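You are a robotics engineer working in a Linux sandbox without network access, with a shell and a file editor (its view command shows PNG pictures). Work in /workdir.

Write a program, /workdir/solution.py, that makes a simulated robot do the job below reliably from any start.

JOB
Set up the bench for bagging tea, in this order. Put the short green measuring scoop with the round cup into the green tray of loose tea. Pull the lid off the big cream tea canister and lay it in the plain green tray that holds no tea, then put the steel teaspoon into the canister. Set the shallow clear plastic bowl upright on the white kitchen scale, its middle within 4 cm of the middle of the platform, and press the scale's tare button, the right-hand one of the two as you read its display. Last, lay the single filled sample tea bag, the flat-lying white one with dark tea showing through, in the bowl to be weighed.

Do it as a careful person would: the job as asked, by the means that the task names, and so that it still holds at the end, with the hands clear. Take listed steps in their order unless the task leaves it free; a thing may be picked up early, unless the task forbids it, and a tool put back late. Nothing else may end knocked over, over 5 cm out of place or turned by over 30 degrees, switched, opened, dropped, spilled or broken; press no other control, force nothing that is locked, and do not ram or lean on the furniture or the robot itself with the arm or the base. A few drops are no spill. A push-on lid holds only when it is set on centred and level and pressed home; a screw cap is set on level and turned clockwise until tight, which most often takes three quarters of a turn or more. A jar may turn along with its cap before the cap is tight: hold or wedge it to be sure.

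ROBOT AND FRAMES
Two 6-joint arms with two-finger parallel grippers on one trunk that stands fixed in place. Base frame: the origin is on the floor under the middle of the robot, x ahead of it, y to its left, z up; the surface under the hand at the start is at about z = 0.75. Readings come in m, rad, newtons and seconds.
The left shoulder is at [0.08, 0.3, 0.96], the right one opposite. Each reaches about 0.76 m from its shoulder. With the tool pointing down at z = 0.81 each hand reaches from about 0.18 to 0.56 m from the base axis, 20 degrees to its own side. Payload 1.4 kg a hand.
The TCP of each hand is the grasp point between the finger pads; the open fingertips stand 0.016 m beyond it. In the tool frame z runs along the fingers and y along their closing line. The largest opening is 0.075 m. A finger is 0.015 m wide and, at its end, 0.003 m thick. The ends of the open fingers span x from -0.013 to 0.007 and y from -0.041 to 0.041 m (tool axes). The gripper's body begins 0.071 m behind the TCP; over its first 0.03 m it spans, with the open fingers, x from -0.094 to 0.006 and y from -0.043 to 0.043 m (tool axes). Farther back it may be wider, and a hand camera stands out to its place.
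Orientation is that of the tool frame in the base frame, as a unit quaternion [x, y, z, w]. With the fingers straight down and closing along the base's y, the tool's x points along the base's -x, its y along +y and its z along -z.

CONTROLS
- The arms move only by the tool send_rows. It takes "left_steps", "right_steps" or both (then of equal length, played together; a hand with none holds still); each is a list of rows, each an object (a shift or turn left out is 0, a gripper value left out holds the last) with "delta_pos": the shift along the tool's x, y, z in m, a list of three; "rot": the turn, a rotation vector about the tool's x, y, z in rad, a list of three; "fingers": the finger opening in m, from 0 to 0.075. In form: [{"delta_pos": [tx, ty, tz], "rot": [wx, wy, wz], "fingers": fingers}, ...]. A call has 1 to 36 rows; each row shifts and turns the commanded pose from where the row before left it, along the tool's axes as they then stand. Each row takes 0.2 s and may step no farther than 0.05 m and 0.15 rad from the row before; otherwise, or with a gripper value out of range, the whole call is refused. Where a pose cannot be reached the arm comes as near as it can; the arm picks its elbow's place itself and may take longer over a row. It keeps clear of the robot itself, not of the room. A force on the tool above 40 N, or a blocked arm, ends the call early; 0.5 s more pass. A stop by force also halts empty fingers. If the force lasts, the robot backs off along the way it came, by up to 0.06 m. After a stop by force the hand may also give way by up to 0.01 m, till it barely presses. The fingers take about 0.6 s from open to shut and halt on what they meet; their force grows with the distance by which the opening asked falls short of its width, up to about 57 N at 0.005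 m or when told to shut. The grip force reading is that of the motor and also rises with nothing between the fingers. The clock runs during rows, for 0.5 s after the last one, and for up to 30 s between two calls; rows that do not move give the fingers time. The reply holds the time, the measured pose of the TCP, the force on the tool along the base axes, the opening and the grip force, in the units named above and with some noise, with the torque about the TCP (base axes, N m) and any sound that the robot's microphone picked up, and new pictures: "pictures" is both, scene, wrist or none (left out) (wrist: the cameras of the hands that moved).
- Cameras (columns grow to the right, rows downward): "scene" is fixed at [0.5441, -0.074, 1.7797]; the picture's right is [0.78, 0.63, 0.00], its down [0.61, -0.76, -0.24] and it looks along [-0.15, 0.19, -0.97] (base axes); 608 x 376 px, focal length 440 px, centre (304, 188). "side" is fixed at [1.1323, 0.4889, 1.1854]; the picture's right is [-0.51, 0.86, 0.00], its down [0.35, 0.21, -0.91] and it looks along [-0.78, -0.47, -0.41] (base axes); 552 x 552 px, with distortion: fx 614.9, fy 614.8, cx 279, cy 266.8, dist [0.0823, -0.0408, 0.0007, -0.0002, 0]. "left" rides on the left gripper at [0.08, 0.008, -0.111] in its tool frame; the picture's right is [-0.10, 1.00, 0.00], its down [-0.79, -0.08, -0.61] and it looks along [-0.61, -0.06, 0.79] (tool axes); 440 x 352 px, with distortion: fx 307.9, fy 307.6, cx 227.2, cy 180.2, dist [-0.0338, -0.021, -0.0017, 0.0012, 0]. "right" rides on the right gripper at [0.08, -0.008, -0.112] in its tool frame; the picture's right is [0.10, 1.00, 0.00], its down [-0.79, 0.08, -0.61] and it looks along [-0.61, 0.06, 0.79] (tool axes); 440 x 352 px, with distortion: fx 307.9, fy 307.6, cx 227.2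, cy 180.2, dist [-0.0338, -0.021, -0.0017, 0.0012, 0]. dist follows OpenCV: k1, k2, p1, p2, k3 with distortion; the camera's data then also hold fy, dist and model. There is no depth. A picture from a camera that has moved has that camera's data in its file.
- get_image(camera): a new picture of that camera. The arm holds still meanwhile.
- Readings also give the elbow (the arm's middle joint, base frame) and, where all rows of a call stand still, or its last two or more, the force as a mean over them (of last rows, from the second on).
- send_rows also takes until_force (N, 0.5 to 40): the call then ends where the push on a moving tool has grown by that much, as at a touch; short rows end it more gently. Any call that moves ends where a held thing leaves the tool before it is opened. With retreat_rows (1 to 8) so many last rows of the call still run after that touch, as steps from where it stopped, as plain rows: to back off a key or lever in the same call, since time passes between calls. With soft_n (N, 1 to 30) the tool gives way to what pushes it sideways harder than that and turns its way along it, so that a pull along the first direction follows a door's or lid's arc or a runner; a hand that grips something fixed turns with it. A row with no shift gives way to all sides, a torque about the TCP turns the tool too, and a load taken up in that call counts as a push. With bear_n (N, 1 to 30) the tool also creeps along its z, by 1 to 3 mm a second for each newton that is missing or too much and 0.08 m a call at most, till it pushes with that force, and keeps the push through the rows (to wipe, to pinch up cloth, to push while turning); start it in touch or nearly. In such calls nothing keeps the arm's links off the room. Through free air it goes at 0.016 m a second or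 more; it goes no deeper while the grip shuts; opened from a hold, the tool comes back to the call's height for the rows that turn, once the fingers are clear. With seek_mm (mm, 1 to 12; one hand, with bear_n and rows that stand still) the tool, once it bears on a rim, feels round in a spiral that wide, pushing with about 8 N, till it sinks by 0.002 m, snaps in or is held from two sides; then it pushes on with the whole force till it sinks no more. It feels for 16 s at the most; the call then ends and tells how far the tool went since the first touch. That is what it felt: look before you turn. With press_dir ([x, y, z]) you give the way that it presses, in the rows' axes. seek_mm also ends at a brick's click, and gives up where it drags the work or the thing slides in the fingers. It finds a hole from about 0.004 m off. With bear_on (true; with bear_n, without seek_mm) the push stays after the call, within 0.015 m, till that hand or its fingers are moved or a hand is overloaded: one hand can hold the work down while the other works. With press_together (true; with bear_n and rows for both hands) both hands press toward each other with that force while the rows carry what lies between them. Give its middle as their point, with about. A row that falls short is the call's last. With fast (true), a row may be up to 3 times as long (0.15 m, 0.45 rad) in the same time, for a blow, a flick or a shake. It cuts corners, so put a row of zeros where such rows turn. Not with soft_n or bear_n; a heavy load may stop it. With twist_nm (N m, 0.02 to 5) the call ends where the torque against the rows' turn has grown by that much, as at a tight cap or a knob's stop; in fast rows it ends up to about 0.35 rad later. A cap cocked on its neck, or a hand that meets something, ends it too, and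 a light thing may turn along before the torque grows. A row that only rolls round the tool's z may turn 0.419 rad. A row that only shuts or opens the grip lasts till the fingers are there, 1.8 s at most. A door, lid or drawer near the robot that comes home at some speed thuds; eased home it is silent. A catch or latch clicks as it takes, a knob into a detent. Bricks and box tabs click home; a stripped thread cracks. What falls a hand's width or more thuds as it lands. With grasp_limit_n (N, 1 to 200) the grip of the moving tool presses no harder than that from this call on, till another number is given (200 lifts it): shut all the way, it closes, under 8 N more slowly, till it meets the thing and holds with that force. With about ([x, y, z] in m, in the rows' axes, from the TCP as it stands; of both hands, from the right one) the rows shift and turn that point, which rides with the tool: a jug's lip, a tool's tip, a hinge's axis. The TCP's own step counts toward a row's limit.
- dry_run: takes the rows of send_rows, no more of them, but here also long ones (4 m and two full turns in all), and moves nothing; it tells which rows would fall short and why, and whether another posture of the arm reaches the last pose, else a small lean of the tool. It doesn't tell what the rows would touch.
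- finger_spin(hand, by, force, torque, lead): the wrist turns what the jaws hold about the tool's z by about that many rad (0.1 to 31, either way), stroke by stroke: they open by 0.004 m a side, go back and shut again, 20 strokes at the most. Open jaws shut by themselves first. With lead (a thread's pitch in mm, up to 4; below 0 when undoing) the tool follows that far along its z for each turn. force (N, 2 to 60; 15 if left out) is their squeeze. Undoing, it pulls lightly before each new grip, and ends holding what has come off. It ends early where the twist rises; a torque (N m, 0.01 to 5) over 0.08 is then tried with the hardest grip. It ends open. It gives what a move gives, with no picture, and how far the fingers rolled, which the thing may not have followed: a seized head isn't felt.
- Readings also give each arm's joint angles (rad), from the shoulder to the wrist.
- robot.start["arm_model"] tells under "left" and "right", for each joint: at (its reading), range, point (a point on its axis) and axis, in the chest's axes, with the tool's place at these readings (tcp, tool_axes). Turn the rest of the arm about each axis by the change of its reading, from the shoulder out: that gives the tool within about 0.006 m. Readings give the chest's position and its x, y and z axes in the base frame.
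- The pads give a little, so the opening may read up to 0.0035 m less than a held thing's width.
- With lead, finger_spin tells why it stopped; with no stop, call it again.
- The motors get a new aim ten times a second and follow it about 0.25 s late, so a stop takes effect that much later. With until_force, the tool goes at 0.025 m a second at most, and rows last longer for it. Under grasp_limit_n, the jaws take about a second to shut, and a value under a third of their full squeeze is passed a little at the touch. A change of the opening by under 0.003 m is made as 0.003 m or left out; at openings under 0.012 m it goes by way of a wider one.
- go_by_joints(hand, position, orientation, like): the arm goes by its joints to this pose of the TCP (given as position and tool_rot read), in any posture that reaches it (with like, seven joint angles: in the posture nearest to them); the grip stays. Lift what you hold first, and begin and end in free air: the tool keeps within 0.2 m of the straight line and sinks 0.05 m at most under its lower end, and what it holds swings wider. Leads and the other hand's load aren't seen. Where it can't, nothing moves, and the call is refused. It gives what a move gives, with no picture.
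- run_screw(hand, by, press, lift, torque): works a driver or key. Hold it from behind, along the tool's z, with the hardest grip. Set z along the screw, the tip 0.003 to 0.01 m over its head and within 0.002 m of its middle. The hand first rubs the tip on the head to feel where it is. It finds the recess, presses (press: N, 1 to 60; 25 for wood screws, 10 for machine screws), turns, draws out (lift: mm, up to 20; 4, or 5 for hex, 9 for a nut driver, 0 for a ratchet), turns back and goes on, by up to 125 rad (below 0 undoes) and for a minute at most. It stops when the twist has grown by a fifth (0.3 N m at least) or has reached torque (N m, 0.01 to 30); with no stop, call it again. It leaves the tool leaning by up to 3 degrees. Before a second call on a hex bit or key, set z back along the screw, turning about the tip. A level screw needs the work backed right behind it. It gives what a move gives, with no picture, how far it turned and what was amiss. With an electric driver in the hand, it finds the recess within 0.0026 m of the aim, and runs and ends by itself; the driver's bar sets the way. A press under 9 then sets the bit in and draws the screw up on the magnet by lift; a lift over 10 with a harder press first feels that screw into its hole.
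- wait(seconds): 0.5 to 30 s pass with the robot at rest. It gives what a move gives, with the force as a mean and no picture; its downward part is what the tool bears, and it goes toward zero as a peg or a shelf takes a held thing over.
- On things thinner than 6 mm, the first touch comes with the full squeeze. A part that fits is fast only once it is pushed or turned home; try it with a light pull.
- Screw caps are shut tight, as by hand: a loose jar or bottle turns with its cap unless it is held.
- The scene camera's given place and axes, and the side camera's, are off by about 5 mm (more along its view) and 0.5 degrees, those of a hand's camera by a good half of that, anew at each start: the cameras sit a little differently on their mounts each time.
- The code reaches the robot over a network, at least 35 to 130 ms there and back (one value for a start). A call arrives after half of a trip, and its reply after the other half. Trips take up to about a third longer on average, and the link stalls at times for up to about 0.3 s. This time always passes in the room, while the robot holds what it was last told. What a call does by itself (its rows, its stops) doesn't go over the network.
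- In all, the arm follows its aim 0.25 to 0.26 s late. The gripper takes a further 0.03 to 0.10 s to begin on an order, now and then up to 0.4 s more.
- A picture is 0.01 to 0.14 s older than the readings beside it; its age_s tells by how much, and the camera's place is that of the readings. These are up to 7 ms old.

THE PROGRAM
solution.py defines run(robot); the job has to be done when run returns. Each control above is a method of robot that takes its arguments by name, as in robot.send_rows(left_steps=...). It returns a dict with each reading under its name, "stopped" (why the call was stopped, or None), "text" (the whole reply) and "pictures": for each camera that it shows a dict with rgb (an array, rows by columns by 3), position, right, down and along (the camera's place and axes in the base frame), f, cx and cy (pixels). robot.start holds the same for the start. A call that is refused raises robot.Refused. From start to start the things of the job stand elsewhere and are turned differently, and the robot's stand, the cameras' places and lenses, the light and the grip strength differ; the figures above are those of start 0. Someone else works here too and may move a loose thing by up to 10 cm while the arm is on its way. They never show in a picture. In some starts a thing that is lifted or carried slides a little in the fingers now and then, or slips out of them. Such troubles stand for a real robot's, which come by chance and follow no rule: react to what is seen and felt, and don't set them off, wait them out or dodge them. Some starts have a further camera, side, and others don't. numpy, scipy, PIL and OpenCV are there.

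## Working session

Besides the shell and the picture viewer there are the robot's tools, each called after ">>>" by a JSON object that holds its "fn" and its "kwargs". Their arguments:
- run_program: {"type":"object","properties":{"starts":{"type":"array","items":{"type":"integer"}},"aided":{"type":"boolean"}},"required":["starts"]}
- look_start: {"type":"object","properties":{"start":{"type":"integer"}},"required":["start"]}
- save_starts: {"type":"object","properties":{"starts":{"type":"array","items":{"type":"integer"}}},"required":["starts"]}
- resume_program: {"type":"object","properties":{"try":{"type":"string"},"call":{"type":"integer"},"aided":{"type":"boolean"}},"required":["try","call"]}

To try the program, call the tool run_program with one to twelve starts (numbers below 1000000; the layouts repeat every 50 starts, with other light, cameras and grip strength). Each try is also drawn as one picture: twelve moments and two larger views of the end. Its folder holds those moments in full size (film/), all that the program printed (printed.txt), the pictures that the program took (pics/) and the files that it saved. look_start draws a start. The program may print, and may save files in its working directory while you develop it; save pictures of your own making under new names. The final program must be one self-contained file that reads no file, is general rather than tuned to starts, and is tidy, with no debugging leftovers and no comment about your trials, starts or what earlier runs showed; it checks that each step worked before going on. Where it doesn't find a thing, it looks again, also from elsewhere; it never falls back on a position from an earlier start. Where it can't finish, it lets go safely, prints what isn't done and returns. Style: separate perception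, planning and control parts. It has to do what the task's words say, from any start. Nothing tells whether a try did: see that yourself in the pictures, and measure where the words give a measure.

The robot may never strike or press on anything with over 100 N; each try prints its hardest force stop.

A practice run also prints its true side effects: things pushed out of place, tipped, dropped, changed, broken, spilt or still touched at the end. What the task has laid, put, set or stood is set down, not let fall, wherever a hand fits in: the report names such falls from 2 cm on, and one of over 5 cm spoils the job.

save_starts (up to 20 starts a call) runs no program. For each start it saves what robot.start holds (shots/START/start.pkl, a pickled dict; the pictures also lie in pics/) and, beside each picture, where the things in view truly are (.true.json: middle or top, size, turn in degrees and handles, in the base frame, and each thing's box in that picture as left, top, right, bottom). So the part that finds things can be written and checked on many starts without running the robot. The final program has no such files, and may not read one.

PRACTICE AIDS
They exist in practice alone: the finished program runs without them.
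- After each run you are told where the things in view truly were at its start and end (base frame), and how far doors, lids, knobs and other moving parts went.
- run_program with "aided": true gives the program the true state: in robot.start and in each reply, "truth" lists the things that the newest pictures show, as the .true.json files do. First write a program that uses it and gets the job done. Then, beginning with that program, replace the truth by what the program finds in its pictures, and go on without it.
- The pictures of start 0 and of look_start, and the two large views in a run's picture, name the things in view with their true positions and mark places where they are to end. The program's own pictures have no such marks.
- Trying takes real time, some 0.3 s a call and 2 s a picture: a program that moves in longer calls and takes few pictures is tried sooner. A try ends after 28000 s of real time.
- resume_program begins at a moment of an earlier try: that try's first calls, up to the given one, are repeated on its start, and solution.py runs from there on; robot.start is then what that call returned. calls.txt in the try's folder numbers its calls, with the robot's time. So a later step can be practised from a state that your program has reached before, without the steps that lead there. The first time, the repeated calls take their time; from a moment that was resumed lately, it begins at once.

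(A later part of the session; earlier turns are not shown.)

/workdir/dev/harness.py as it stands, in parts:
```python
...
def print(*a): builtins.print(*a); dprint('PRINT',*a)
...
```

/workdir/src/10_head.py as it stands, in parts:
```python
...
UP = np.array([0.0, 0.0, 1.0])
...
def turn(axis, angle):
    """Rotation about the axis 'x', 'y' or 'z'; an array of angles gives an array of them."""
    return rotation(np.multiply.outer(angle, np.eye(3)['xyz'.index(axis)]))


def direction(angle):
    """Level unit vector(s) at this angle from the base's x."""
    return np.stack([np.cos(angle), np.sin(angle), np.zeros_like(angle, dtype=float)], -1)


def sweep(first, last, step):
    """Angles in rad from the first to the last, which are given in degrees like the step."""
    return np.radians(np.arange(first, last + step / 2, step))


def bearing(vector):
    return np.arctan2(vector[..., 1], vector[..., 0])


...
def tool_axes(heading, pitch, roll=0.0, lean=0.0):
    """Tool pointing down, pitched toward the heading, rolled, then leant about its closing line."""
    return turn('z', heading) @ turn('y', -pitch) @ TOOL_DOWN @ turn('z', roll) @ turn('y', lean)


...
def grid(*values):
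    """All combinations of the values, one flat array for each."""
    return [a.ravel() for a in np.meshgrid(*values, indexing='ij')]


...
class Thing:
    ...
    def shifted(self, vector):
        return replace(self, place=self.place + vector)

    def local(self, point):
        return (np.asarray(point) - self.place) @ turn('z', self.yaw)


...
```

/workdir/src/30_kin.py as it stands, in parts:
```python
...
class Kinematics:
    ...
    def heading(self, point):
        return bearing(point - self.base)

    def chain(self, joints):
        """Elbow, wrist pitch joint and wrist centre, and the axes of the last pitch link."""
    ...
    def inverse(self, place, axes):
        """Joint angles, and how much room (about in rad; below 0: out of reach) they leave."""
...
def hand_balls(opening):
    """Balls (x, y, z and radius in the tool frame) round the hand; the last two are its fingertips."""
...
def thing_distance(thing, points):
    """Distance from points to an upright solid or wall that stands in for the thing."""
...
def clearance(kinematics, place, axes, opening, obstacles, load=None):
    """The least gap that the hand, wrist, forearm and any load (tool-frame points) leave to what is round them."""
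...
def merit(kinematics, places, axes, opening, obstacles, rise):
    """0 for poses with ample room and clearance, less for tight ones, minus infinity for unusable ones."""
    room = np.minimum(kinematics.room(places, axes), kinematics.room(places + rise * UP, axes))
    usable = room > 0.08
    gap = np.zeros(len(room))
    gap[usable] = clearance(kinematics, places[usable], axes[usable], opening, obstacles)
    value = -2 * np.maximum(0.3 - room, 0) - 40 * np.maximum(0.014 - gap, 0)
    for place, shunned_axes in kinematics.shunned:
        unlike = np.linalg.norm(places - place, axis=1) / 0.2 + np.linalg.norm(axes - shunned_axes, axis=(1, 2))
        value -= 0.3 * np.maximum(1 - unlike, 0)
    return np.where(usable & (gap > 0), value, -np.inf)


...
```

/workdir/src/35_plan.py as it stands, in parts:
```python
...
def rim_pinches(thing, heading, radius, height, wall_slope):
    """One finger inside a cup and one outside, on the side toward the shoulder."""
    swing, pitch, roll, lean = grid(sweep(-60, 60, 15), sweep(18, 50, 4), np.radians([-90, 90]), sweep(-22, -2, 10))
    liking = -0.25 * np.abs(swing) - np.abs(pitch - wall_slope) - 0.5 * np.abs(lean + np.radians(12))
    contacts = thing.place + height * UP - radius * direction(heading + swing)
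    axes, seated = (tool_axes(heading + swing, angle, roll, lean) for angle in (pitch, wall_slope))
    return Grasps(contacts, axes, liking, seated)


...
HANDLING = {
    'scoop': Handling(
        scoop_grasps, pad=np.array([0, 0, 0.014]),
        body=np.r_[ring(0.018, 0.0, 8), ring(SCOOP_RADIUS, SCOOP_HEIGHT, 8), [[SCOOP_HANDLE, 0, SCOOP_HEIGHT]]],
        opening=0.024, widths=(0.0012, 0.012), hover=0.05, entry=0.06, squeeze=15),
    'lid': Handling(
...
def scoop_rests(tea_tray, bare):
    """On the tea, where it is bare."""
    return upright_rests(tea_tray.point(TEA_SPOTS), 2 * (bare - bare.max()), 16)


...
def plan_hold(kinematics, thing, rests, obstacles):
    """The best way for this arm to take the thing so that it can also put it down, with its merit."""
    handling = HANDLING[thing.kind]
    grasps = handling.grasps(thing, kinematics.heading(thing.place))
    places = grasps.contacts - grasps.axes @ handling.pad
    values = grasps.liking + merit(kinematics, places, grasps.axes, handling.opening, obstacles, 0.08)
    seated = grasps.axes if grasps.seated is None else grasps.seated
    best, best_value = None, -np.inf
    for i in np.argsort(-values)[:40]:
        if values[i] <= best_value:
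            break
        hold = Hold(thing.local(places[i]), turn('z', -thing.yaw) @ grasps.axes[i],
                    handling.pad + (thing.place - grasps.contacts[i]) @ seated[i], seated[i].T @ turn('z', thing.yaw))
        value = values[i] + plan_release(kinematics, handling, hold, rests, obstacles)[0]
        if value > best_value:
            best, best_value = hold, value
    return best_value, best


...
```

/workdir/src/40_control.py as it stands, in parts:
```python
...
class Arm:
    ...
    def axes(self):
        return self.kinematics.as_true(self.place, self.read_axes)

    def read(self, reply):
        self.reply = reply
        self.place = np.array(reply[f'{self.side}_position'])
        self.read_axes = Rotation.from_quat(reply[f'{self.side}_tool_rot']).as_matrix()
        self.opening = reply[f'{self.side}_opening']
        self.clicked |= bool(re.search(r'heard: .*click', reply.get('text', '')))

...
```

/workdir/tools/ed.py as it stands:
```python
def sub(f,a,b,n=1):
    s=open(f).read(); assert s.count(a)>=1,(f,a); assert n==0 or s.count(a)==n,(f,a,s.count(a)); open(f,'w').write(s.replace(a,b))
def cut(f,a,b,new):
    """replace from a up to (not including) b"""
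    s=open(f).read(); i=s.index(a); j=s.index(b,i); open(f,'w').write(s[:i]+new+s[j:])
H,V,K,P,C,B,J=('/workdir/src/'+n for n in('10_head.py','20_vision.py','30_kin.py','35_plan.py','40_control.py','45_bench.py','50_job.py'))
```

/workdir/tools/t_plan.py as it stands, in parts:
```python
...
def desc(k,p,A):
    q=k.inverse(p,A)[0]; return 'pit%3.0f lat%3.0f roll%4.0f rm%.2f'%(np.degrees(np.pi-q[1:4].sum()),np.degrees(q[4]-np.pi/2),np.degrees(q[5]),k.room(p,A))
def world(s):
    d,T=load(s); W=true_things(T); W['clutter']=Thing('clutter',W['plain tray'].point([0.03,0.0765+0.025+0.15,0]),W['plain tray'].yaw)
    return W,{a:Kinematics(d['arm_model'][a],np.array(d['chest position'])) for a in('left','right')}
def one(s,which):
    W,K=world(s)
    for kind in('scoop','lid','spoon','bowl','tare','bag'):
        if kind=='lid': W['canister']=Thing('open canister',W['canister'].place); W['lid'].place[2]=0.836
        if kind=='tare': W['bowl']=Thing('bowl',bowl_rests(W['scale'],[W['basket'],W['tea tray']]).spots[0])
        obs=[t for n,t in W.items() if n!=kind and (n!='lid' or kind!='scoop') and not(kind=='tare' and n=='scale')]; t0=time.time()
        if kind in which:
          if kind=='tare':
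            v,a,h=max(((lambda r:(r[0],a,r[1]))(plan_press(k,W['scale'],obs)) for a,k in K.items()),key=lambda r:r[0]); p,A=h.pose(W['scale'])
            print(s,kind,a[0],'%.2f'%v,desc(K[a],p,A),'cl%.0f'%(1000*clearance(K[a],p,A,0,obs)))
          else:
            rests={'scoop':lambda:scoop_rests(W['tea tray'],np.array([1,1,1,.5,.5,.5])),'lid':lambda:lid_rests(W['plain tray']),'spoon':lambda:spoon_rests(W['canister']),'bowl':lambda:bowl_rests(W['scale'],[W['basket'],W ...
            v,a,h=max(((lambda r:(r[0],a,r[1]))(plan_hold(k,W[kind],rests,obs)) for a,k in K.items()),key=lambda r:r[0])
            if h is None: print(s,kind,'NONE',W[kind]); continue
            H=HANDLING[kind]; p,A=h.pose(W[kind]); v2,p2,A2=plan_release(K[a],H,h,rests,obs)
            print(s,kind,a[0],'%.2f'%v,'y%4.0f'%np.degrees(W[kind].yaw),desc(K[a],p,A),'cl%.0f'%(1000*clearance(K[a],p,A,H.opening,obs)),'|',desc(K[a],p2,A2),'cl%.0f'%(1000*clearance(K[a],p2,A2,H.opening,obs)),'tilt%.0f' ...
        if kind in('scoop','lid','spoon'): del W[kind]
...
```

```bash
cd /workdir/tools && cat > t_scoop2.py <<'EOF'
from t_plan import *
import sys
rng=np.random.default_rng(0)
def table(s):
    W,K=world(s); del W['lid']; sc=W.pop('scoop'); obs=list(W.values()); k=K['left']
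    print('layout',s,sc.place, np.degrees(W['plain tray'].yaw))
    for dy in (-0.02,-0.01,0,0.01,0.02):
        row=[]
        for dx in (-0.065,-0.03,0,0.015,0.03,0.045,0.065):
            k.wrist_error=np.radians([-2.8,-2.2,3.2])*int(sys.argv[2])
            t=replace(sc,place=sc.place+turn('z',W['plain tray'].yaw)@np.array([dx,dy,0])*np.sign(np.cos(W['plain tray'].yaw)))
            h=HANDLING['scoop']; g=h.grasps(t,k.heading(t.place)); pl=g.contacts-g.axes@h.pad
            m=merit(k,pl,g.axes,h.opening,obs,0.08); 
            v,hold=plan_hold(k,t,scoop_rests(W['tea tray'],np.array([1,1,1,.5,.5,.5])),obs)
            row.append('%6.2f(%3d)'%(v,np.isfinite(m).sum()))
        print('%5.0f'%(dy*1000),*row,flush=True)
for s in eval(sys.argv[1]): table(s)
EOF
python3 t_scoop2.py "[5,2,1,4]" 0; python3 t_scoop2.py "[5]" 1
```

```text
layout 5 [0.691 0.188 0.754] 2.9999999999999916
  -20  -1.42(  5)  -1.11( 20)  -1.56( 10)  -1.78(  7)  -1.92(  3)  -1.71(  5)  -1.97(  2)
  -10  -2.06(  3)  -1.07( 14)  -1.44(  5)  -1.64(  3)  -1.69(  4)  -1.71(  5)  -1.94(  2)
    0  -2.10(  4)  -1.04( 14)  -1.53(  6)  -1.72(  4)  -1.77(  2)  -1.80(  4)  -1.97(  2)
   10  -2.14(  3)  -1.01(  6)  -1.59(  4)  -2.46(  1)  -2.61(  1)  -2.67(  2)  -1.95(  3)
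   20  -2.18(  5)  -1.31(  8)  -1.61(  4)  -1.76(  2)   -inf(  0)  -1.95(  1)  -2.79(  1)
layout 2 [0.691 0.238 0.754] 2.9999999999999916
  -20  -1.13(  9)  -0.62( 28)  -0.92( 19)  -1.00( 18)  -1.02( 17)  -1.19( 15)  -1.24(  8)
  -10  -1.17(  8)  -0.59( 29)  -0.84( 15)  -0.93( 13)  -1.01( 12)  -1.18( 13)  -1.30(  8)
    0  -2.03(  7)  -0.57( 23)  -0.93( 15)  -1.06( 14)  -1.12( 12)  -1.16( 11)  -1.45(  8)
   10  -2.07(  6)  -0.56( 25)  -0.88( 13)  -1.08( 11)  -1.16( 11)  -1.22( 10)  -1.54(  5)
   20  -2.15(  9)  -0.72( 17)  -0.97(  8)  -1.04(  6)  -1.15(  6)  -1.30(  8)  -1.55(  4)
layout 1 [0.691 0.288 0.754] 2.9999999999999916
  -20  -0.95(  4)  -0.47( 27)  -0.98( 12)  -1.20(  6)  -1.27(  6)  -1.27(  5)  -1.43(  7)
  -10  -1.16(  3)  -0.46( 26)  -0.96( 10)  -1.25(  6)  -1.42(  6)  -1.67(  3)  -1.38(  4)
    0  -1.25(  5)  -0.43( 27)  -0.92( 11)  -1.20(  8)  -1.61(  3)  -1.91(  1)  -1.30(  4)
   10  -1.20(  6)  -0.58( 19)  -0.97(  9)  -1.15(  5)  -1.60(  4)  -1.75(  2)  -1.51(  4)
   20  -1.24(  7)  -0.69( 12)  -1.27(  7)  -1.46(  2)  -1.75(  2)  -3.74(  3)  -1.87(  2)
layout 4 [0.641 0.188 0.754] 2.9999999999999916
  -20  -0.85(  8)  -0.30( 37)  -0.35( 41)  -0.43( 38)  -0.48( 35)  -0.51( 33)  -0.59( 25)
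  -10  -1.29(  5)  -0.30( 25)  -0.37( 31)  -0.43( 31)  -0.44( 28)  -0.50( 29)  -0.66( 24)
    0  -1.51(  7)  -0.30( 29)  -0.37( 28)  -0.39( 27)  -0.43( 27)  -0.53( 25)  -0.73( 22)
   10  -1.61( 10)  -0.29( 24)  -0.35( 22)  -0.36( 21)  -0.45( 18)  -0.56( 15)  -0.74( 16)
   20  -1.64( 12)  -0.62( 22)  -0.61( 20)  -0.70( 24)  -0.80( 21)  -0.90( 17)  -1.00( 10)
layout 5 [0.691 0.188 0.754] 2.9999999999999916
  -20  -1.60(  4)  -1.38( 16)  -1.91(  7)  -2.12(  4)  -2.18(  2)  -1.96(  4)  -2.22(  2)
  -10  -2.30(  2)  -1.35( 12)  -1.83(  3)  -1.91(  3)  -1.95(  3)  -1.95(  4)  -2.20(  2)
    0  -2.34(  2)  -1.32( 11)  -1.73(  5)  -1.99(  2)  -2.03(  2)  -1.94(  3)  -2.23(  2)
   10  -2.38(  1)  -1.27(  4)  -1.85(  2)   -inf(  0)  -2.95(  1)  -3.01(  1)  -2.18(  1)
   20  -2.42(  3)  -1.52(  4)  -1.86(  2)  -2.02(  2)   -inf(  0)   -inf(  0)  -3.02(  1)
```

```bash
cd /workdir/tools && cat > t_scoop3.py <<'EOF'
from t_plan import *
W,K=world(5); del W['lid']; sc=W.pop('scoop'); obs=list(W.values()); k=K['left']
k.wrist_error=np.radians([-2.8,-2.2,3.2])
for d in ([0,0,0],[0.03,0.015,0],[-0.06,0,0]):
    t=sc.shifted(np.array(d)); heading=k.heading(t.place)
    swing,pitch,roll,lean=grid(sweep(-75,75,7.5),sweep(18,62,4),np.radians([-90,90]),sweep(-42,18,5))
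    contacts=t.place+0.013*UP-0.0215*direction(heading+swing); axes=tool_axes(heading+swing,pitch,roll,lean)
    pl=contacts-axes@HANDLING['scoop'].pad
    room=np.minimum(k.room(pl,axes),k.room(pl+0.08*UP,axes)); gap=clearance(k,pl,axes,0.024,obs)
    m=merit(k,pl,axes,0.024,obs,0.08)
    lik=-0.25*np.abs(swing)-np.abs(pitch-np.radians(18))-0.5*np.abs(lean+np.radians(12))
    fh=np.abs(bearing(t.local(contacts))); lik-=3*np.maximum(np.radians(62)-fh,0)
    print(d,'heading',np.degrees(heading),'feasible',np.isfinite(m).sum(),'of',len(m))
    for i in np.argsort(-(m+lik))[:14]:
        print('  sw%5.0f pit%3.0f roll%4.0f lean%4.0f fromhandle%4.0f room%.2f gap%3.0f lik%.2f tot%.2f'%(*np.degrees([swing[i],pitch[i],roll[i],lean[i],fh[i]]),room[i],gap[i]*1000,lik[i],m[i]+lik[i]),desc(k,pl[i],axes[i]))
EOF
python3 t_scoop3.py
```

```text
[0, 0, 0] heading -10.08499985404822 feasible 16 of 6552
  sw    0 pit 30 roll -90 lean -12 fromhandle  67 room0.27 gap  3 lik-0.21 tot-0.72 pit 30 lat 12 roll  89 rm0.39
  sw    0 pit 26 roll -90 lean -17 fromhandle  67 room0.09 gap  9 lik-0.18 tot-0.81 pit 26 lat 17 roll  91 rm0.22
  sw   -7 pit 30 roll -90 lean -17 fromhandle  75 room0.29 gap  1 lik-0.29 tot-0.83 pit 32 lat 13 roll  83 rm0.41
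  sw    7 pit 30 roll -90 lean  -7 fromhandle  60 room0.27 gap  3 lik-0.41 tot-0.92 pit 29 lat 10 roll  96 rm0.34
  sw    0 pit 26 roll -90 lean -12 fromhandle  67 room0.09 gap  5 lik-0.14 tot-0.94 pit 26 lat 12 roll  89 rm0.22
  sw   -7 pit 26 roll -90 lean -22 fromhandle  75 room0.14 gap  5 lik-0.26 tot-0.95 pit 28 lat 19 roll  84 rm0.27
  sw  -22 pit 26 roll -90 lean -27 fromhandle  90 room0.26 gap  1 lik-0.37 tot-0.96 pit 34 lat 16 roll  69 rm0.38
  sw   -7 pit 26 roll -90 lean -17 fromhandle  75 room0.12 gap  3 lik-0.22 tot-1.02 pit 28 lat 13 roll  83 rm0.25
  sw  -15 pit 26 roll -90 lean -22 fromhandle  82 room0.18 gap  2 lik-0.29 tot-1.02 pit 30 lat 15 roll  76 rm0.31
  sw    7 pit 26 roll -90 lean  -7 fromhandle  60 room0.09 gap  7 lik-0.34 tot-1.04 pit 25 lat 10 roll  96 rm0.23
  sw  -22 pit 22 roll -90 lean -27 fromhandle  90 room0.10 gap  5 lik-0.30 tot-1.05 pit 30 lat 17 roll  69 rm0.23
  sw   15 pit 26 roll -90 lean  -2 fromhandle  52 room0.13 gap  8 lik-0.81 tot-1.38 pit 25 lat  8 roll 103 rm0.22
  sw   15 pit 30 roll -90 lean  -2 fromhandle  52 room0.22 gap  1 lik-0.88 tot-1.56 pit 29 lat  9 roll 102 rm0.22
  sw   15 pit 30 roll -90 lean   3 fromhandle  52 room0.26 gap  0 lik-0.92 tot-1.57 pit 30 lat  3 roll 101 rm0.26
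[0.03, 0.015, 0] heading -8.368857932399164 feasible 3 of 6552
  sw    0 pit 34 roll -90 lean -17 fromhandle  65 room0.17 gap  1 lik-0.32 tot-1.11 pit 34 lat 18 roll  91 rm0.28
  sw    7 pit 34 roll -90 lean -12 fromhandle  58 room0.15 gap  3 lik-0.53 tot-1.28 pit 32 lat 17 roll  97 rm0.26
  sw   15 pit 34 roll -90 lean  -7 fromhandle  50 room0.15 gap  3 lik-1.00 tot-1.75 pit 31 lat 16 roll 104 rm0.19
  sw   75 pit 58 roll  90 lean  -7 fromhandle  10 room-1.27 gap-34 lik-3.81 tot-inf pit 12 lat 57 roll -10 rm-1.24
  sw   75 pit 58 roll  90 lean  -2 fromhandle  10 room-1.55 gap-36 lik-3.85 tot-inf pit  3 lat 58 roll  -3 rm-1.52
  sw   75 pit 58 roll  90 lean   3 fromhandle  10 room-1.83 gap-26 lik-3.90 tot-inf pit -6 lat 58 roll   5 rm-1.81
  sw   75 pit 58 roll  90 lean   8 fromhandle  10 room-2.09 gap-18 lik-3.94 tot-inf pit-14 lat 57 roll  12 rm-2.08
  sw   75 pit 58 roll  90 lean  13 fromhandle  10 room-2.34 gap-32 lik-3.99 tot-inf pit-22 lat 56 roll  18 rm-2.33
  sw   75 pit 58 roll  90 lean  18 fromhandle  10 room-2.56 gap-25 lik-4.03 tot-inf pit-30 lat 54 roll  24 rm-2.56
  sw   75 pit 62 roll -90 lean -42 fromhandle  10 room-2.79 gap-27 lik-4.10 tot-inf pit-62 lat 42 roll-129 rm-2.79
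  sw   75 pit 62 roll -90 lean -37 fromhandle  10 room-2.62 gap-24 lik-4.06 tot-inf pit-58 lat 45 roll-132 rm-2.62
  sw   75 pit 58 roll -90 lean  18 fromhandle  10 room-0.67 gap-36 lik-4.03 tot-inf pit 34 lat 53 roll 151 rm-0.67
  sw   75 pit 58 roll  90 lean -42 fromhandle  10 room0.39 gap-36 lik-4.03 tot-inf pit 60 lat 38 roll -48 rm0.39
  sw   75 pit 58 roll  90 lean -37 fromhandle  10 room0.21 gap-37 lik-3.99 tot-inf pit 55 lat 42 roll -44 rm0.21
[-0.06, 0, 0] heading -11.118750836972705 feasible 36 of 6552
  sw    0 pit 18 roll -90 lean -12 fromhandle  68 room0.30 gap  3 lik-0.00 tot-0.44 pit 18 lat 12 roll  89 rm0.45
  sw    0 pit 18 roll -90 lean -17 fromhandle  68 room0.30 gap  4 lik-0.04 tot-0.47 pit 18 lat 17 roll  91 rm0.42
  sw   -7 pit 18 roll -90 lean -17 fromhandle  76 room0.33 gap  3 lik-0.08 tot-0.50 pit 20 lat 15 roll  83 rm0.49
  sw    7 pit 18 roll -90 lean -12 fromhandle  61 room0.28 gap  5 lik-0.11 tot-0.52 pit 16 lat 14 roll  98 rm0.30
  sw    7 pit 18 roll -90 lean  -7 fromhandle  61 room0.31 gap  4 lik-0.15 tot-0.53 pit 17 lat  9 roll  96 rm0.34
  sw    0 pit 18 roll -90 lean -22 fromhandle  68 room0.28 gap  3 lik-0.09 tot-0.57 pit 17 lat 23 roll  93 rm0.38
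  sw    0 pit 22 roll -90 lean -12 fromhandle  68 room0.45 gap  1 lik-0.07 tot-0.57 pit 22 lat 12 roll  89 rm0.45
  sw   -7 pit 18 roll -90 lean -22 fromhandle  76 room0.35 gap  3 lik-0.12 tot-0.58 pit 20 lat 20 roll  84 rm0.51
  sw  -15 pit 18 roll -90 lean -22 fromhandle  83 room0.40 gap  3 lik-0.15 tot-0.59 pit 23 lat 17 roll  76 rm0.56
  sw    0 pit 22 roll -90 lean -17 fromhandle  68 room0.42 gap  1 lik-0.11 tot-0.64 pit 22 lat 17 roll  91 rm0.42
  sw    7 pit 18 roll -90 lean -17 fromhandle  61 room0.24 gap  5 lik-0.15 tot-0.65 pit 15 lat 20 roll 100 rm0.26
  sw    7 pit 22 roll -90 lean -12 fromhandle  61 room0.30 gap  2 lik-0.17 tot-0.67 pit 20 lat 15 roll  98 rm0.30
  sw   -7 pit 22 roll -90 lean -17 fromhandle  76 room0.51 gap  1 lik-0.15 tot-0.67 pit 24 lat 14 roll  83 rm0.57
  sw  -15 pit 18 roll -90 lean -27 fromhandle  83 room0.45 gap  1 lik-0.20 tot-0.70 pit 23 lat 23 roll  77 rm0.60
```

```bash
cd /workdir/tools && cat > t_scoop4.py <<'EOF'
from t_plan import *
W,K=world(5); del W['lid']; sc=W.pop('scoop'); obs=list(W.values()); k=K['left']
def gaps(place,axes,opening):
    elbow, pitch_joint, centre, link = k.chain(k.inverse(place, axes)[0])
    balls = hand_balls(opening)
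    arm = np.stack([centre + 0.065 * link[..., 0], pitch_joint, 0.7 * pitch_joint + 0.3 * elbow], -2)
    points = np.concatenate([arm, place + balls[:, :3] @ axes.T], -2)
    r=np.r_[0.04, 0.045, 0.035, balls[:, 3]]
    out=[]
    for t in obs:
        g=thing_distance(t,points)-r; i=g.argmin()
        if g[i]<0.02: out.append('%s %d mm by %s at %s'%(t.kind,g[i]*1000,['wristmotor','pitchjoint','forearm'][i] if i<3 else (balls[i-3]*1000).round(),(points[i]*1000).round()))
    return out
for d in ([0,0,0],[0.03,0.015,0],[0.06,0.0,0]):
  t=sc.shifted(np.array(d)); heading=k.heading(t.place); print(d)
  for sw,pit,ro,le in ((0,30,-90,-12),(0,34,-90,-12),(0,42,-90,-12),(0,34,90,-12),(0,42,90,-12),(0,50,-90,-12)):
    s,p,r,l=np.radians([sw,pit,ro,le]); c=t.place+0.013*UP-0.0215*direction(np.array(heading+s)); A=tool_axes(heading+s,p,r,l); pl=c-A@HANDLING['scoop'].pad
    print('  ',sw,pit,ro,le,'room %.2f %.2f'%(k.room(pl,A),k.room(pl+0.08*UP,A)),gaps(pl,A,0.024))
EOF
python3 t_scoop4.py
```

```text
[0, 0, 0]
   0 30 -90 -12 room 0.45 0.33 ['plain tray 7 mm by [-47.  19. -50.   7.] at [624. 233. 820.]', 'canister 2 mm by wristmotor at [524. 223. 895.]', 'clutter 3 mm by [-84.  33. -83.  12.] at [598. 268. 848.]']
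   0 34 -90 -12 room 0.50 0.50 ['plain tray 4 mm by [-47.  19. -50.   7.] at [621. 234. 816.]', 'canister -8 mm by wristmotor at [516. 224. 884.]', 'clutter 1 mm by [-84.  33. -83.  12.] at [592. 268. 842.]']
   0 42 -90 -12 room 0.50 0.50 ['tea tray 17 mm by [  86.    0. -118.   22.] at [577.  95. 850.]', 'plain tray 0 mm by [-47.  19. -50.   7.] at [614. 235. 808.]', 'canister -24 mm by wristmotor at [501. 227. 861.]', 'clutter 0 mm by [-84.  33. -83.  12.] at [583. 270. 828.]']
   0 34 90 -12 room 0.50 0.50 ['plain tray 14 mm by [ -4. -33. -83.  12.] at [593. 222. 828.]', 'canister -12 mm by wristmotor at [514. 214. 884.]', 'clutter -37 mm by [  86.    0. -118.   22.] at [629. 312. 859.]']
   0 42 90 -12 room 0.50 0.50 ['plain tray 4 mm by [-44. -33. -83.  12.] at [574. 186. 822.]', 'canister -33 mm by wristmotor at [500. 217. 861.]', 'clutter -47 mm by [  86.    0. -118.   22.] at [617. 315. 850.]']
   0 50 -90 -12 room 0.50 0.50 ['tea tray 6 mm by [  86.    0. -118.   22.] at [567.  97. 839.]', 'plain tray -7 mm by [-70.  20. -64.   8.] at [598. 258. 810.]', 'canister -26 mm by wristmotor at [490. 229. 836.]', 'clutter -1 mm by [-84.  33. -83.  12.] at [575. 271. 814.]']
[0.03, 0.015, 0]
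   0 30 -90 -12 room 0.18 0.07 ['plain tray 2 mm by [-36.  17. -33.   5.] at [663. 237. 805.]', 'clutter -7 mm by [-84.  33. -83.  12.] at [625. 280. 848.]']
   0 34 -90 -12 room 0.34 0.24 ['plain tray 0 mm by [-47.  19. -50.   7.] at [649. 247. 816.]', 'canister 12 mm by wristmotor at [545. 234. 884.]', 'clutter -8 mm by [-84.  33. -83.  12.] at [620. 280. 842.]']
   0 42 -90 -12 room 0.50 0.50 ['tea tray 19 mm by [  86.    0. -118.   22.] at [610. 106. 850.]', 'plain tray -8 mm by [-47.  19. -50.   7.] at [643. 247. 808.]', 'canister -1 mm by wristmotor at [530. 236. 861.]', 'clutter -10 mm by [-84.  33. -83.  12.] at [611. 282. 828.]']
   0 34 90 -12 room 0.34 0.24 ['plain tray 3 mm by [  0. -23. -60.  11.] at [643. 230. 814.]', 'canister 6 mm by wristmotor at [544. 224. 884.]', 'clutter -37 mm by [  86.    0. -118.   22.] at [655. 325. 859.]']
   0 42 90 -12 room 0.50 0.50 ['plain tray -2 mm by [ -4. -33. -83.  12.] at [615. 235. 816.]', 'canister -9 mm by wristmotor at [529. 226. 861.]', 'clutter -47 mm by [  86.    0. -118.   22.] at [643. 327. 850.]']
   0 50 -90 -12 room 0.50 0.50 ['tea tray 10 mm by [  86.    0. -118.   22.] at [600. 108. 839.]', 'plain tray -13 mm by [-44.  33. -83.  12.] at [604. 243. 809.]', 'canister -6 mm by wristmotor at [519. 238. 836.]', 'clutter -11 mm by [-84.  33. -83.  12.] at [603. 283. 814.]']
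[0.06, 0.0, 0]
   0 30 -90 -12 room -0.14 -0.25 ['plain tray 10 mm by [-47.  19. -50.   7.] at [683. 232. 820.]', 'clutter 7 mm by [-84.  33. -83.  12.] at [656. 266. 848.]']
   0 34 -90 -12 room 0.02 -0.08 ['plain tray 7 mm by [-47.  19. -50.   7.] at [680. 233. 816.]', 'clutter 6 mm by [-84.  33. -83.  12.] at [651. 267. 842.]']
   0 42 -90 -12 room 0.31 0.24 ['tea tray 17 mm by [  86.    0. -118.   22.] at [639.  93. 850.]', 'plain tray 3 mm by [-70.  20. -64.   8.] at [664. 255. 821.]', 'canister 12 mm by wristmotor at [561. 224. 861.]', 'clutter 4 mm by [-84.  33. -83.  12.] at [642. 269. 828.]']
   0 34 90 -12 room 0.02 -0.08 ['plain tray 18 mm by [ -4. -33. -83.  12.] at [653. 220. 828.]', 'clutter -37 mm by [  86.    0. -118.   22.] at [687. 311. 859.]']
   0 42 90 -12 room 0.31 0.24 ['plain tray 11 mm by wristmotor at [559. 214. 861.]', 'canister 6 mm by wristmotor at [559. 214. 861.]', 'clutter -47 mm by [  86.    0. -118.   22.] at [675. 313. 850.]']
   0 50 -90 -12 room 0.50 0.50 ['tea tray 6 mm by [  86.    0. -118.   22.] at [628.  95. 839.]', 'plain tray -13 mm by wristmotor at [550. 226. 836.]', 'canister 5 mm by wristmotor at [550. 226. 836.]', 'clutter 2 mm by [-84.  33. -83.  12.] at [634. 270. 814.]']
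```

View /workdir/start0/pics/000_side.png

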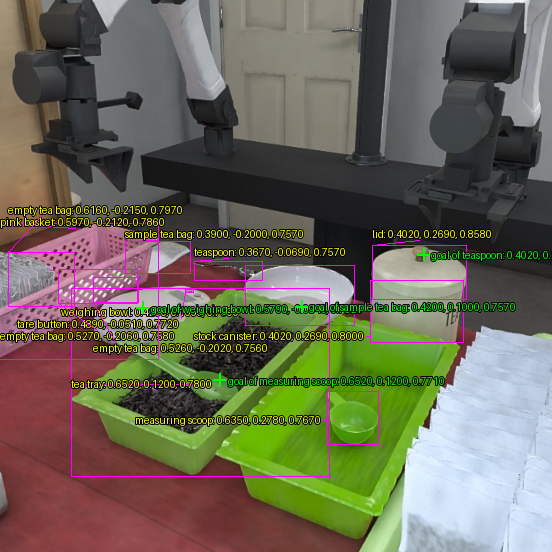

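```bash
cd /workdir && rm -rf dev/src_026 && cp -r src dev/src_026 && cd tools && python3 t_plan.py "range(40)" scoop,bowl > /tmp/before.txt; cd .. && python3 - <<'EOF'
exec(open('/workdir/tools/ed.py').read())
sub(K,'''    """0 for poses with ample room and clearance, less for tight ones, minus infinity for unusable ones."""''',
'''    """0 for poses with ample room and clearance, less for tight ones, minus infinity for unusable ones.

    The stand-ins for things are larger than they are, so as a last resort the hand may graze them.
    """''')
sub(K,'''    value = -2 * np.maximum(0.3 - room, 0) - 40 * np.maximum(0.014 - gap, 0)
''','''    value = -2 * np.maximum(0.3 - room, 0) - 40 * np.maximum(0.014 - gap, 0) - 400 * np.maximum(-gap, 0)
''')
sub(K,'np.where(usable & (gap > 0), value, -np.inf)','np.where(usable & (gap > -0.008), value, -np.inf)')
sub(P,'grid(sweep(-60, 60, 15), sweep(18, 50, 4), np.radians([-90, 90]), sweep(-22, -2, 10))','grid(sweep(-60, 60, 7.5), sweep(18, 50, 4), np.radians([-90, 90]), sweep(-22, -2, 5))')
sub(P,'np.argsort(-values)[:40]','np.argsort(-values)[:80]')
EOF
cd tools && python3 t_plan.py "range(40)" scoop,bowl > /tmp/after.txt; paste -d'\n' /tmp/before.txt /tmp/after.txt | grep scoop | head -80
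```

```text
0 scoop l -0.19 y-123 pit 23 lat 17 roll  76 rm0.63 cl19 | pit 24 lat 15 roll  71 rm0.64 cl18 tilt0 0.1s
0 scoop l -0.11 y-123 pit 20 lat 15 roll  83 rm0.57 cl18 | pit 23 lat  8 roll  65 rm0.56 cl14 tilt0 0.1s
1 scoop l -0.92 y-123 pit 27 lat 16 roll  76 rm0.30 cl9 | pit 32 lat 10 roll  44 rm0.49 cl15 tilt8 0.0s
1 scoop l -0.87 y-123 pit 24 lat 14 roll  83 rm0.24 cl14 | pit 29 lat 15 roll  77 rm0.44 cl15 tilt8 0.2s
2 scoop l -0.93 y-123 pit 25 lat 23 roll  93 rm0.33 cl12 | pit 36 lat  7 roll  48 rm0.50 cl10 tilt8 0.1s
2 scoop l -0.88 y-123 pit 28 lat 19 roll  84 rm0.40 cl11 | pit 35 lat  9 roll  52 rm0.52 cl9 tilt8 0.3s
3 scoop l -0.12 y-123 pit 17 lat 23 roll  93 rm0.43 cl23 | pit 23 lat 17 roll  76 rm0.74 cl17 tilt0 0.1s
3 scoop l -0.07 y-123 pit 18 lat 17 roll  91 rm0.47 cl20 | pit 22 lat 11 roll  74 rm0.76 cl15 tilt0 0.1s
4 scoop l -0.37 y-123 pit 21 lat 23 roll  93 rm0.44 cl19 | pit 28 lat  5 roll  50 rm0.54 cl9 tilt0 0.1s
4 scoop l -0.34 y-123 pit 20 lat 20 roll  84 rm0.47 cl16 | pit 25 lat 13 roll  66 rm0.44 cl12 tilt0 0.3s
5 scoop l -1.53 y-123 pit 30 lat 12 roll  89 rm0.45 cl3 | pit 36 lat  7 roll  57 rm0.42 cl5 tilt16 0.1s
5 scoop l -1.49 y-123 pit 26 lat 17 roll  91 rm0.28 cl9 | pit 39 lat  1 roll  34 rm0.48 cl5 tilt16 0.2s
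6 scoop l -0.14 y-123 pit 18 lat 12 roll  89 rm0.50 cl13 | pit 19 lat 11 roll  85 rm0.53 cl13 tilt0 0.1s
6 scoop l -0.11 y-123 pit 18 lat 17 roll  91 rm0.47 cl21 | pit 22 lat 11 roll  74 rm0.57 cl13 tilt0 0.1s
7 scoop l -0.14 y-123 pit 18 lat 12 roll  89 rm0.50 cl13 | pit 19 lat 11 roll  85 rm0.53 cl13 tilt0 0.1s
7 scoop l -0.11 y-123 pit 18 lat 17 roll  91 rm0.47 cl21 | pit 22 lat 11 roll  74 rm0.57 cl13 tilt0 0.1s
8 scoop l -0.14 y-123 pit 18 lat 12 roll  89 rm0.50 cl13 | pit 19 lat 11 roll  85 rm0.53 cl13 tilt0 0.1s
8 scoop l -0.11 y-123 pit 18 lat 17 roll  91 rm0.47 cl21 | pit 22 lat 11 roll  74 rm0.57 cl13 tilt0 0.1s
9 scoop l -0.14 y-123 pit 18 lat 12 roll  89 rm0.50 cl13 | pit 19 lat 11 roll  85 rm0.53 cl13 tilt0 0.1s
9 scoop l -0.11 y-123 pit 18 lat 17 roll  91 rm0.47 cl21 | pit 22 lat 11 roll  74 rm0.57 cl13 tilt0 0.1s
10 scoop l -0.14 y-123 pit 18 lat 12 roll  89 rm0.50 cl13 | pit 19 lat 11 roll  85 rm0.53 cl13 tilt0 0.1s
10 scoop l -0.11 y-123 pit 18 lat 17 roll  91 rm0.47 cl21 | pit 22 lat 11 roll  74 rm0.58 cl13 tilt0 0.1s
11 scoop l -0.12 y-123 pit 17 lat 23 roll  93 rm0.43 cl23 | pit 23 lat 17 roll  76 rm0.74 cl17 tilt0 0.1s
11 scoop l -0.07 y-123 pit 18 lat 17 roll  91 rm0.47 cl20 | pit 22 lat 11 roll  74 rm0.76 cl15 tilt0 0.1s
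12 scoop l -0.88 y-123 pit 25 lat 23 roll  93 rm0.33 cl13 | pit 36 lat  7 roll  48 rm0.50 cl10 tilt8 0.1s
12 scoop l -0.83 y-123 pit 28 lat 19 roll  84 rm0.40 cl12 | pit 35 lat  9 roll  52 rm0.52 cl9 tilt8 0.2s
13 scoop l -0.99 y-123 pit 30 lat 15 roll  76 rm0.43 cl7 | pit 36 lat  5 roll  45 rm0.48 cl9 tilt8 0.1s
13 scoop l -0.99 y-123 pit 30 lat 15 roll  76 rm0.43 cl7 | pit 36 lat  5 roll  45 rm0.48 cl9 tilt8 0.2s
14 scoop l -0.14 y-123 pit 18 lat 12 roll  89 rm0.50 cl13 | pit 19 lat 11 roll  85 rm0.53 cl13 tilt0 0.1s
14 scoop l -0.11 y-123 pit 18 lat 17 roll  91 rm0.47 cl21 | pit 22 lat 11 roll  74 rm0.57 cl13 tilt0 0.1s
15 scoop l -0.36 y-123 pit 21 lat 23 roll  93 rm0.44 cl19 | pit 28 lat  5 roll  50 rm0.54 cl9 tilt0 0.1s
15 scoop l -0.33 y-123 pit 20 lat 20 roll  84 rm0.48 cl16 | pit 25 lat 13 roll  66 rm0.44 cl12 tilt0 0.2s
16 scoop l -0.12 y-123 pit 17 lat 23 roll  93 rm0.43 cl23 | pit 23 lat 17 roll  76 rm0.74 cl17 tilt0 0.1s
16 scoop l -0.07 y-123 pit 18 lat 17 roll  91 rm0.47 cl20 | pit 22 lat 11 roll  74 rm0.76 cl15 tilt0 0.1s
17 scoop l -0.19 y-123 pit 23 lat 17 roll  76 rm0.63 cl19 | pit 24 lat 15 roll  71 rm0.64 cl18 tilt0 0.0s
17 scoop l -0.11 y-123 pit 20 lat 15 roll  83 rm0.56 cl18 | pit 23 lat  8 roll  65 rm0.56 cl14 tilt0 0.1s
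18 scoop l -0.12 y-123 pit 17 lat 23 roll  93 rm0.43 cl21 | pit 23 lat 17 roll  75 rm0.67 cl15 tilt0 0.0s
18 scoop l -0.08 y-123 pit 18 lat 17 roll  91 rm0.47 cl14 | pit 19 lat 16 roll  87 rm0.54 cl17 tilt0 0.1s
19 scoop l -1.51 y-123 pit 30 lat 15 roll  76 rm0.37 cl2 | pit 42 lat 15 roll  54 rm0.45 cl10 tilt16 0.1s
19 scoop l -1.38 y-123 pit 26 lat 17 roll  91 rm0.28 cl9 | pit 39 lat  6 roll  46 rm0.46 cl8 tilt16 0.2s
20 scoop l -1.45 y-123 pit 30 lat 12 roll  89 rm0.45 cl3 | pit 36 lat  7 roll  57 rm0.43 cl7 tilt16 0.1s
20 scoop l -1.38 y-123 pit 26 lat 17 roll  91 rm0.28 cl12 | pit 39 lat  6 roll  46 rm0.46 cl5 tilt16 0.2s
21 scoop l -0.73 y-123 pit 27 lat 16 roll  76 rm0.30 cl16 | pit 32 lat 10 roll  44 rm0.49 cl15 tilt8 0.1s
21 scoop l -0.73 y-123 pit 27 lat 16 roll  76 rm0.30 cl16 | pit 32 lat 10 roll  44 rm0.49 cl15 tilt8 0.2s
22 scoop l -0.12 y-123 pit 17 lat 23 roll  93 rm0.43 cl21 | pit 23 lat 17 roll  75 rm0.68 cl15 tilt0 0.0s
22 scoop l -0.08 y-123 pit 18 lat 17 roll  91 rm0.47 cl14 | pit 19 lat 16 roll  87 rm0.54 cl17 tilt0 0.1s
23 scoop l -1.24 y-123 pit 25 lat 23 roll  93 rm0.26 cl15 | pit 42 lat 16 roll  58 rm0.46 cl8 tilt16 0.1s
23 scoop l -1.16 y-123 pit 26 lat 17 roll  91 rm0.28 cl14 | pit 39 lat  6 roll  46 rm0.46 cl8 tilt16 0.2s
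24 scoop l -0.14 y-123 pit 18 lat 12 roll  89 rm0.50 cl13 | pit 19 lat 11 roll  85 rm0.53 cl13 tilt0 0.1s
24 scoop l -0.11 y-123 pit 18 lat 17 roll  91 rm0.47 cl21 | pit 22 lat 11 roll  74 rm0.57 cl13 tilt0 0.1s
25 scoop l -0.19 y-123 pit 23 lat 17 roll  76 rm0.63 cl19 | pit 24 lat 15 roll  71 rm0.64 cl18 tilt0 0.0s
25 scoop l -0.11 y-123 pit 20 lat 15 roll  83 rm0.56 cl18 | pit 23 lat  8 roll  65 rm0.56 cl14 tilt0 0.1s
26 scoop l -0.36 y-123 pit 21 lat 23 roll  93 rm0.44 cl19 | pit 28 lat  5 roll  50 rm0.54 cl9 tilt0 0.1s
26 scoop l -0.33 y-123 pit 20 lat 20 roll  84 rm0.48 cl16 | pit 25 lat 13 roll  66 rm0.44 cl12 tilt0 0.2s
27 scoop l -0.14 y-123 pit 18 lat 12 roll  89 rm0.50 cl13 | pit 19 lat 11 roll  85 rm0.53 cl13 tilt0 0.1s
27 scoop l -0.11 y-123 pit 18 lat 17 roll  91 rm0.47 cl21 | pit 22 lat 11 roll  74 rm0.57 cl13 tilt0 0.1s
28 scoop l -0.14 y-123 pit 18 lat 12 roll  89 rm0.50 cl13 | pit 19 lat 11 roll  85 rm0.53 cl13 tilt0 0.1s
28 scoop l -0.11 y-123 pit 18 lat 17 roll  91 rm0.47 cl21 | pit 22 lat 11 roll  74 rm0.57 cl13 tilt0 0.1s
29 scoop l -0.14 y-123 pit 18 lat 12 roll  89 rm0.50 cl13 | pit 19 lat 11 roll  85 rm0.53 cl13 tilt0 0.1s
29 scoop l -0.11 y-123 pit 18 lat 17 roll  91 rm0.47 cl21 | pit 22 lat 11 roll  74 rm0.57 cl13 tilt0 0.1s
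30 scoop l -0.19 y-123 pit 23 lat 17 roll  76 rm0.74 cl19 | pit 24 lat 16 roll  73 rm0.79 cl18 tilt0 0.1s
30 scoop l -0.11 y-123 pit 20 lat 15 roll  83 rm0.62 cl18 | pit 23 lat  8 roll  67 rm0.90 cl14 tilt0 0.1s
31 scoop l -0.19 y-123 pit 23 lat 17 roll  76 rm0.63 cl19 | pit 24 lat 15 roll  71 rm0.64 cl18 tilt0 0.0s
31 scoop l -0.11 y-123 pit 20 lat 15 roll  83 rm0.57 cl18 | pit 23 lat  8 roll  65 rm0.56 cl14 tilt0 0.1s
32 scoop l -0.36 y-123 pit 21 lat 23 roll  93 rm0.43 cl19 | pit 28 lat  5 roll  50 rm0.54 cl9 tilt0 0.1s
32 scoop l -0.33 y-123 pit 20 lat 20 roll  84 rm0.47 cl16 | pit 25 lat 13 roll  66 rm0.44 cl12 tilt0 0.2s
33 scoop l -0.12 y-123 pit 17 lat 23 roll  93 rm0.43 cl21 | pit 23 lat 17 roll  75 rm0.68 cl15 tilt0 0.1s
33 scoop l -0.08 y-123 pit 18 lat 17 roll  91 rm0.47 cl14 | pit 19 lat 16 roll  87 rm0.54 cl17 tilt0 0.1s
34 scoop l -0.14 y-123 pit 18 lat 12 roll  89 rm0.50 cl13 | pit 19 lat 11 roll  85 rm0.53 cl13 tilt0 0.1s
34 scoop l -0.11 y-123 pit 18 lat 17 roll  91 rm0.47 cl21 | pit 22 lat 11 roll  74 rm0.58 cl13 tilt0 0.1s
35 scoop l -0.72 y-123 pit 27 lat 16 roll  76 rm0.30 cl14 | pit 32 lat 10 roll  44 rm0.49 cl15 tilt8 0.0s
35 scoop l -0.72 y-123 pit 27 lat 16 roll  76 rm0.30 cl14 | pit 32 lat 10 roll  44 rm0.49 cl15 tilt8 0.1s
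36 scoop l -0.12 y-123 pit 17 lat 23 roll  93 rm0.43 cl21 | pit 23 lat 17 roll  75 rm0.68 cl15 tilt0 0.1s
36 scoop l -0.08 y-123 pit 18 lat 17 roll  91 rm0.47 cl14 | pit 19 lat 16 roll  87 rm0.54 cl17 tilt0 0.1s
37 scoop l -0.19 y-123 pit 23 lat 17 roll  76 rm0.63 cl19 | pit 24 lat 15 roll  71 rm0.63 cl18 tilt0 0.1s
37 scoop l -0.11 y-123 pit 20 lat 15 roll  83 rm0.56 cl18 | pit 23 lat  8 roll  65 rm0.56 cl14 tilt0 0.1s
38 scoop l -0.12 y-123 pit 17 lat 23 roll  93 rm0.43 cl21 | pit 23 lat 17 roll  75 rm0.68 cl15 tilt0 0.1s
38 scoop l -0.08 y-123 pit 18 lat 17 roll  91 rm0.47 cl14 | pit 19 lat 16 roll  87 rm0.54 cl17 tilt0 0.1s
39 scoop l -0.14 y-123 pit 18 lat 12 roll  89 rm0.50 cl13 | pit 19 lat 11 roll  85 rm0.53 cl13 tilt0 0.1s
39 scoop l -0.11 y-123 pit 18 lat 17 roll  91 rm0.47 cl21 | pit 22 lat 11 roll  74 rm0.57 cl13 tilt0 0.1s
```

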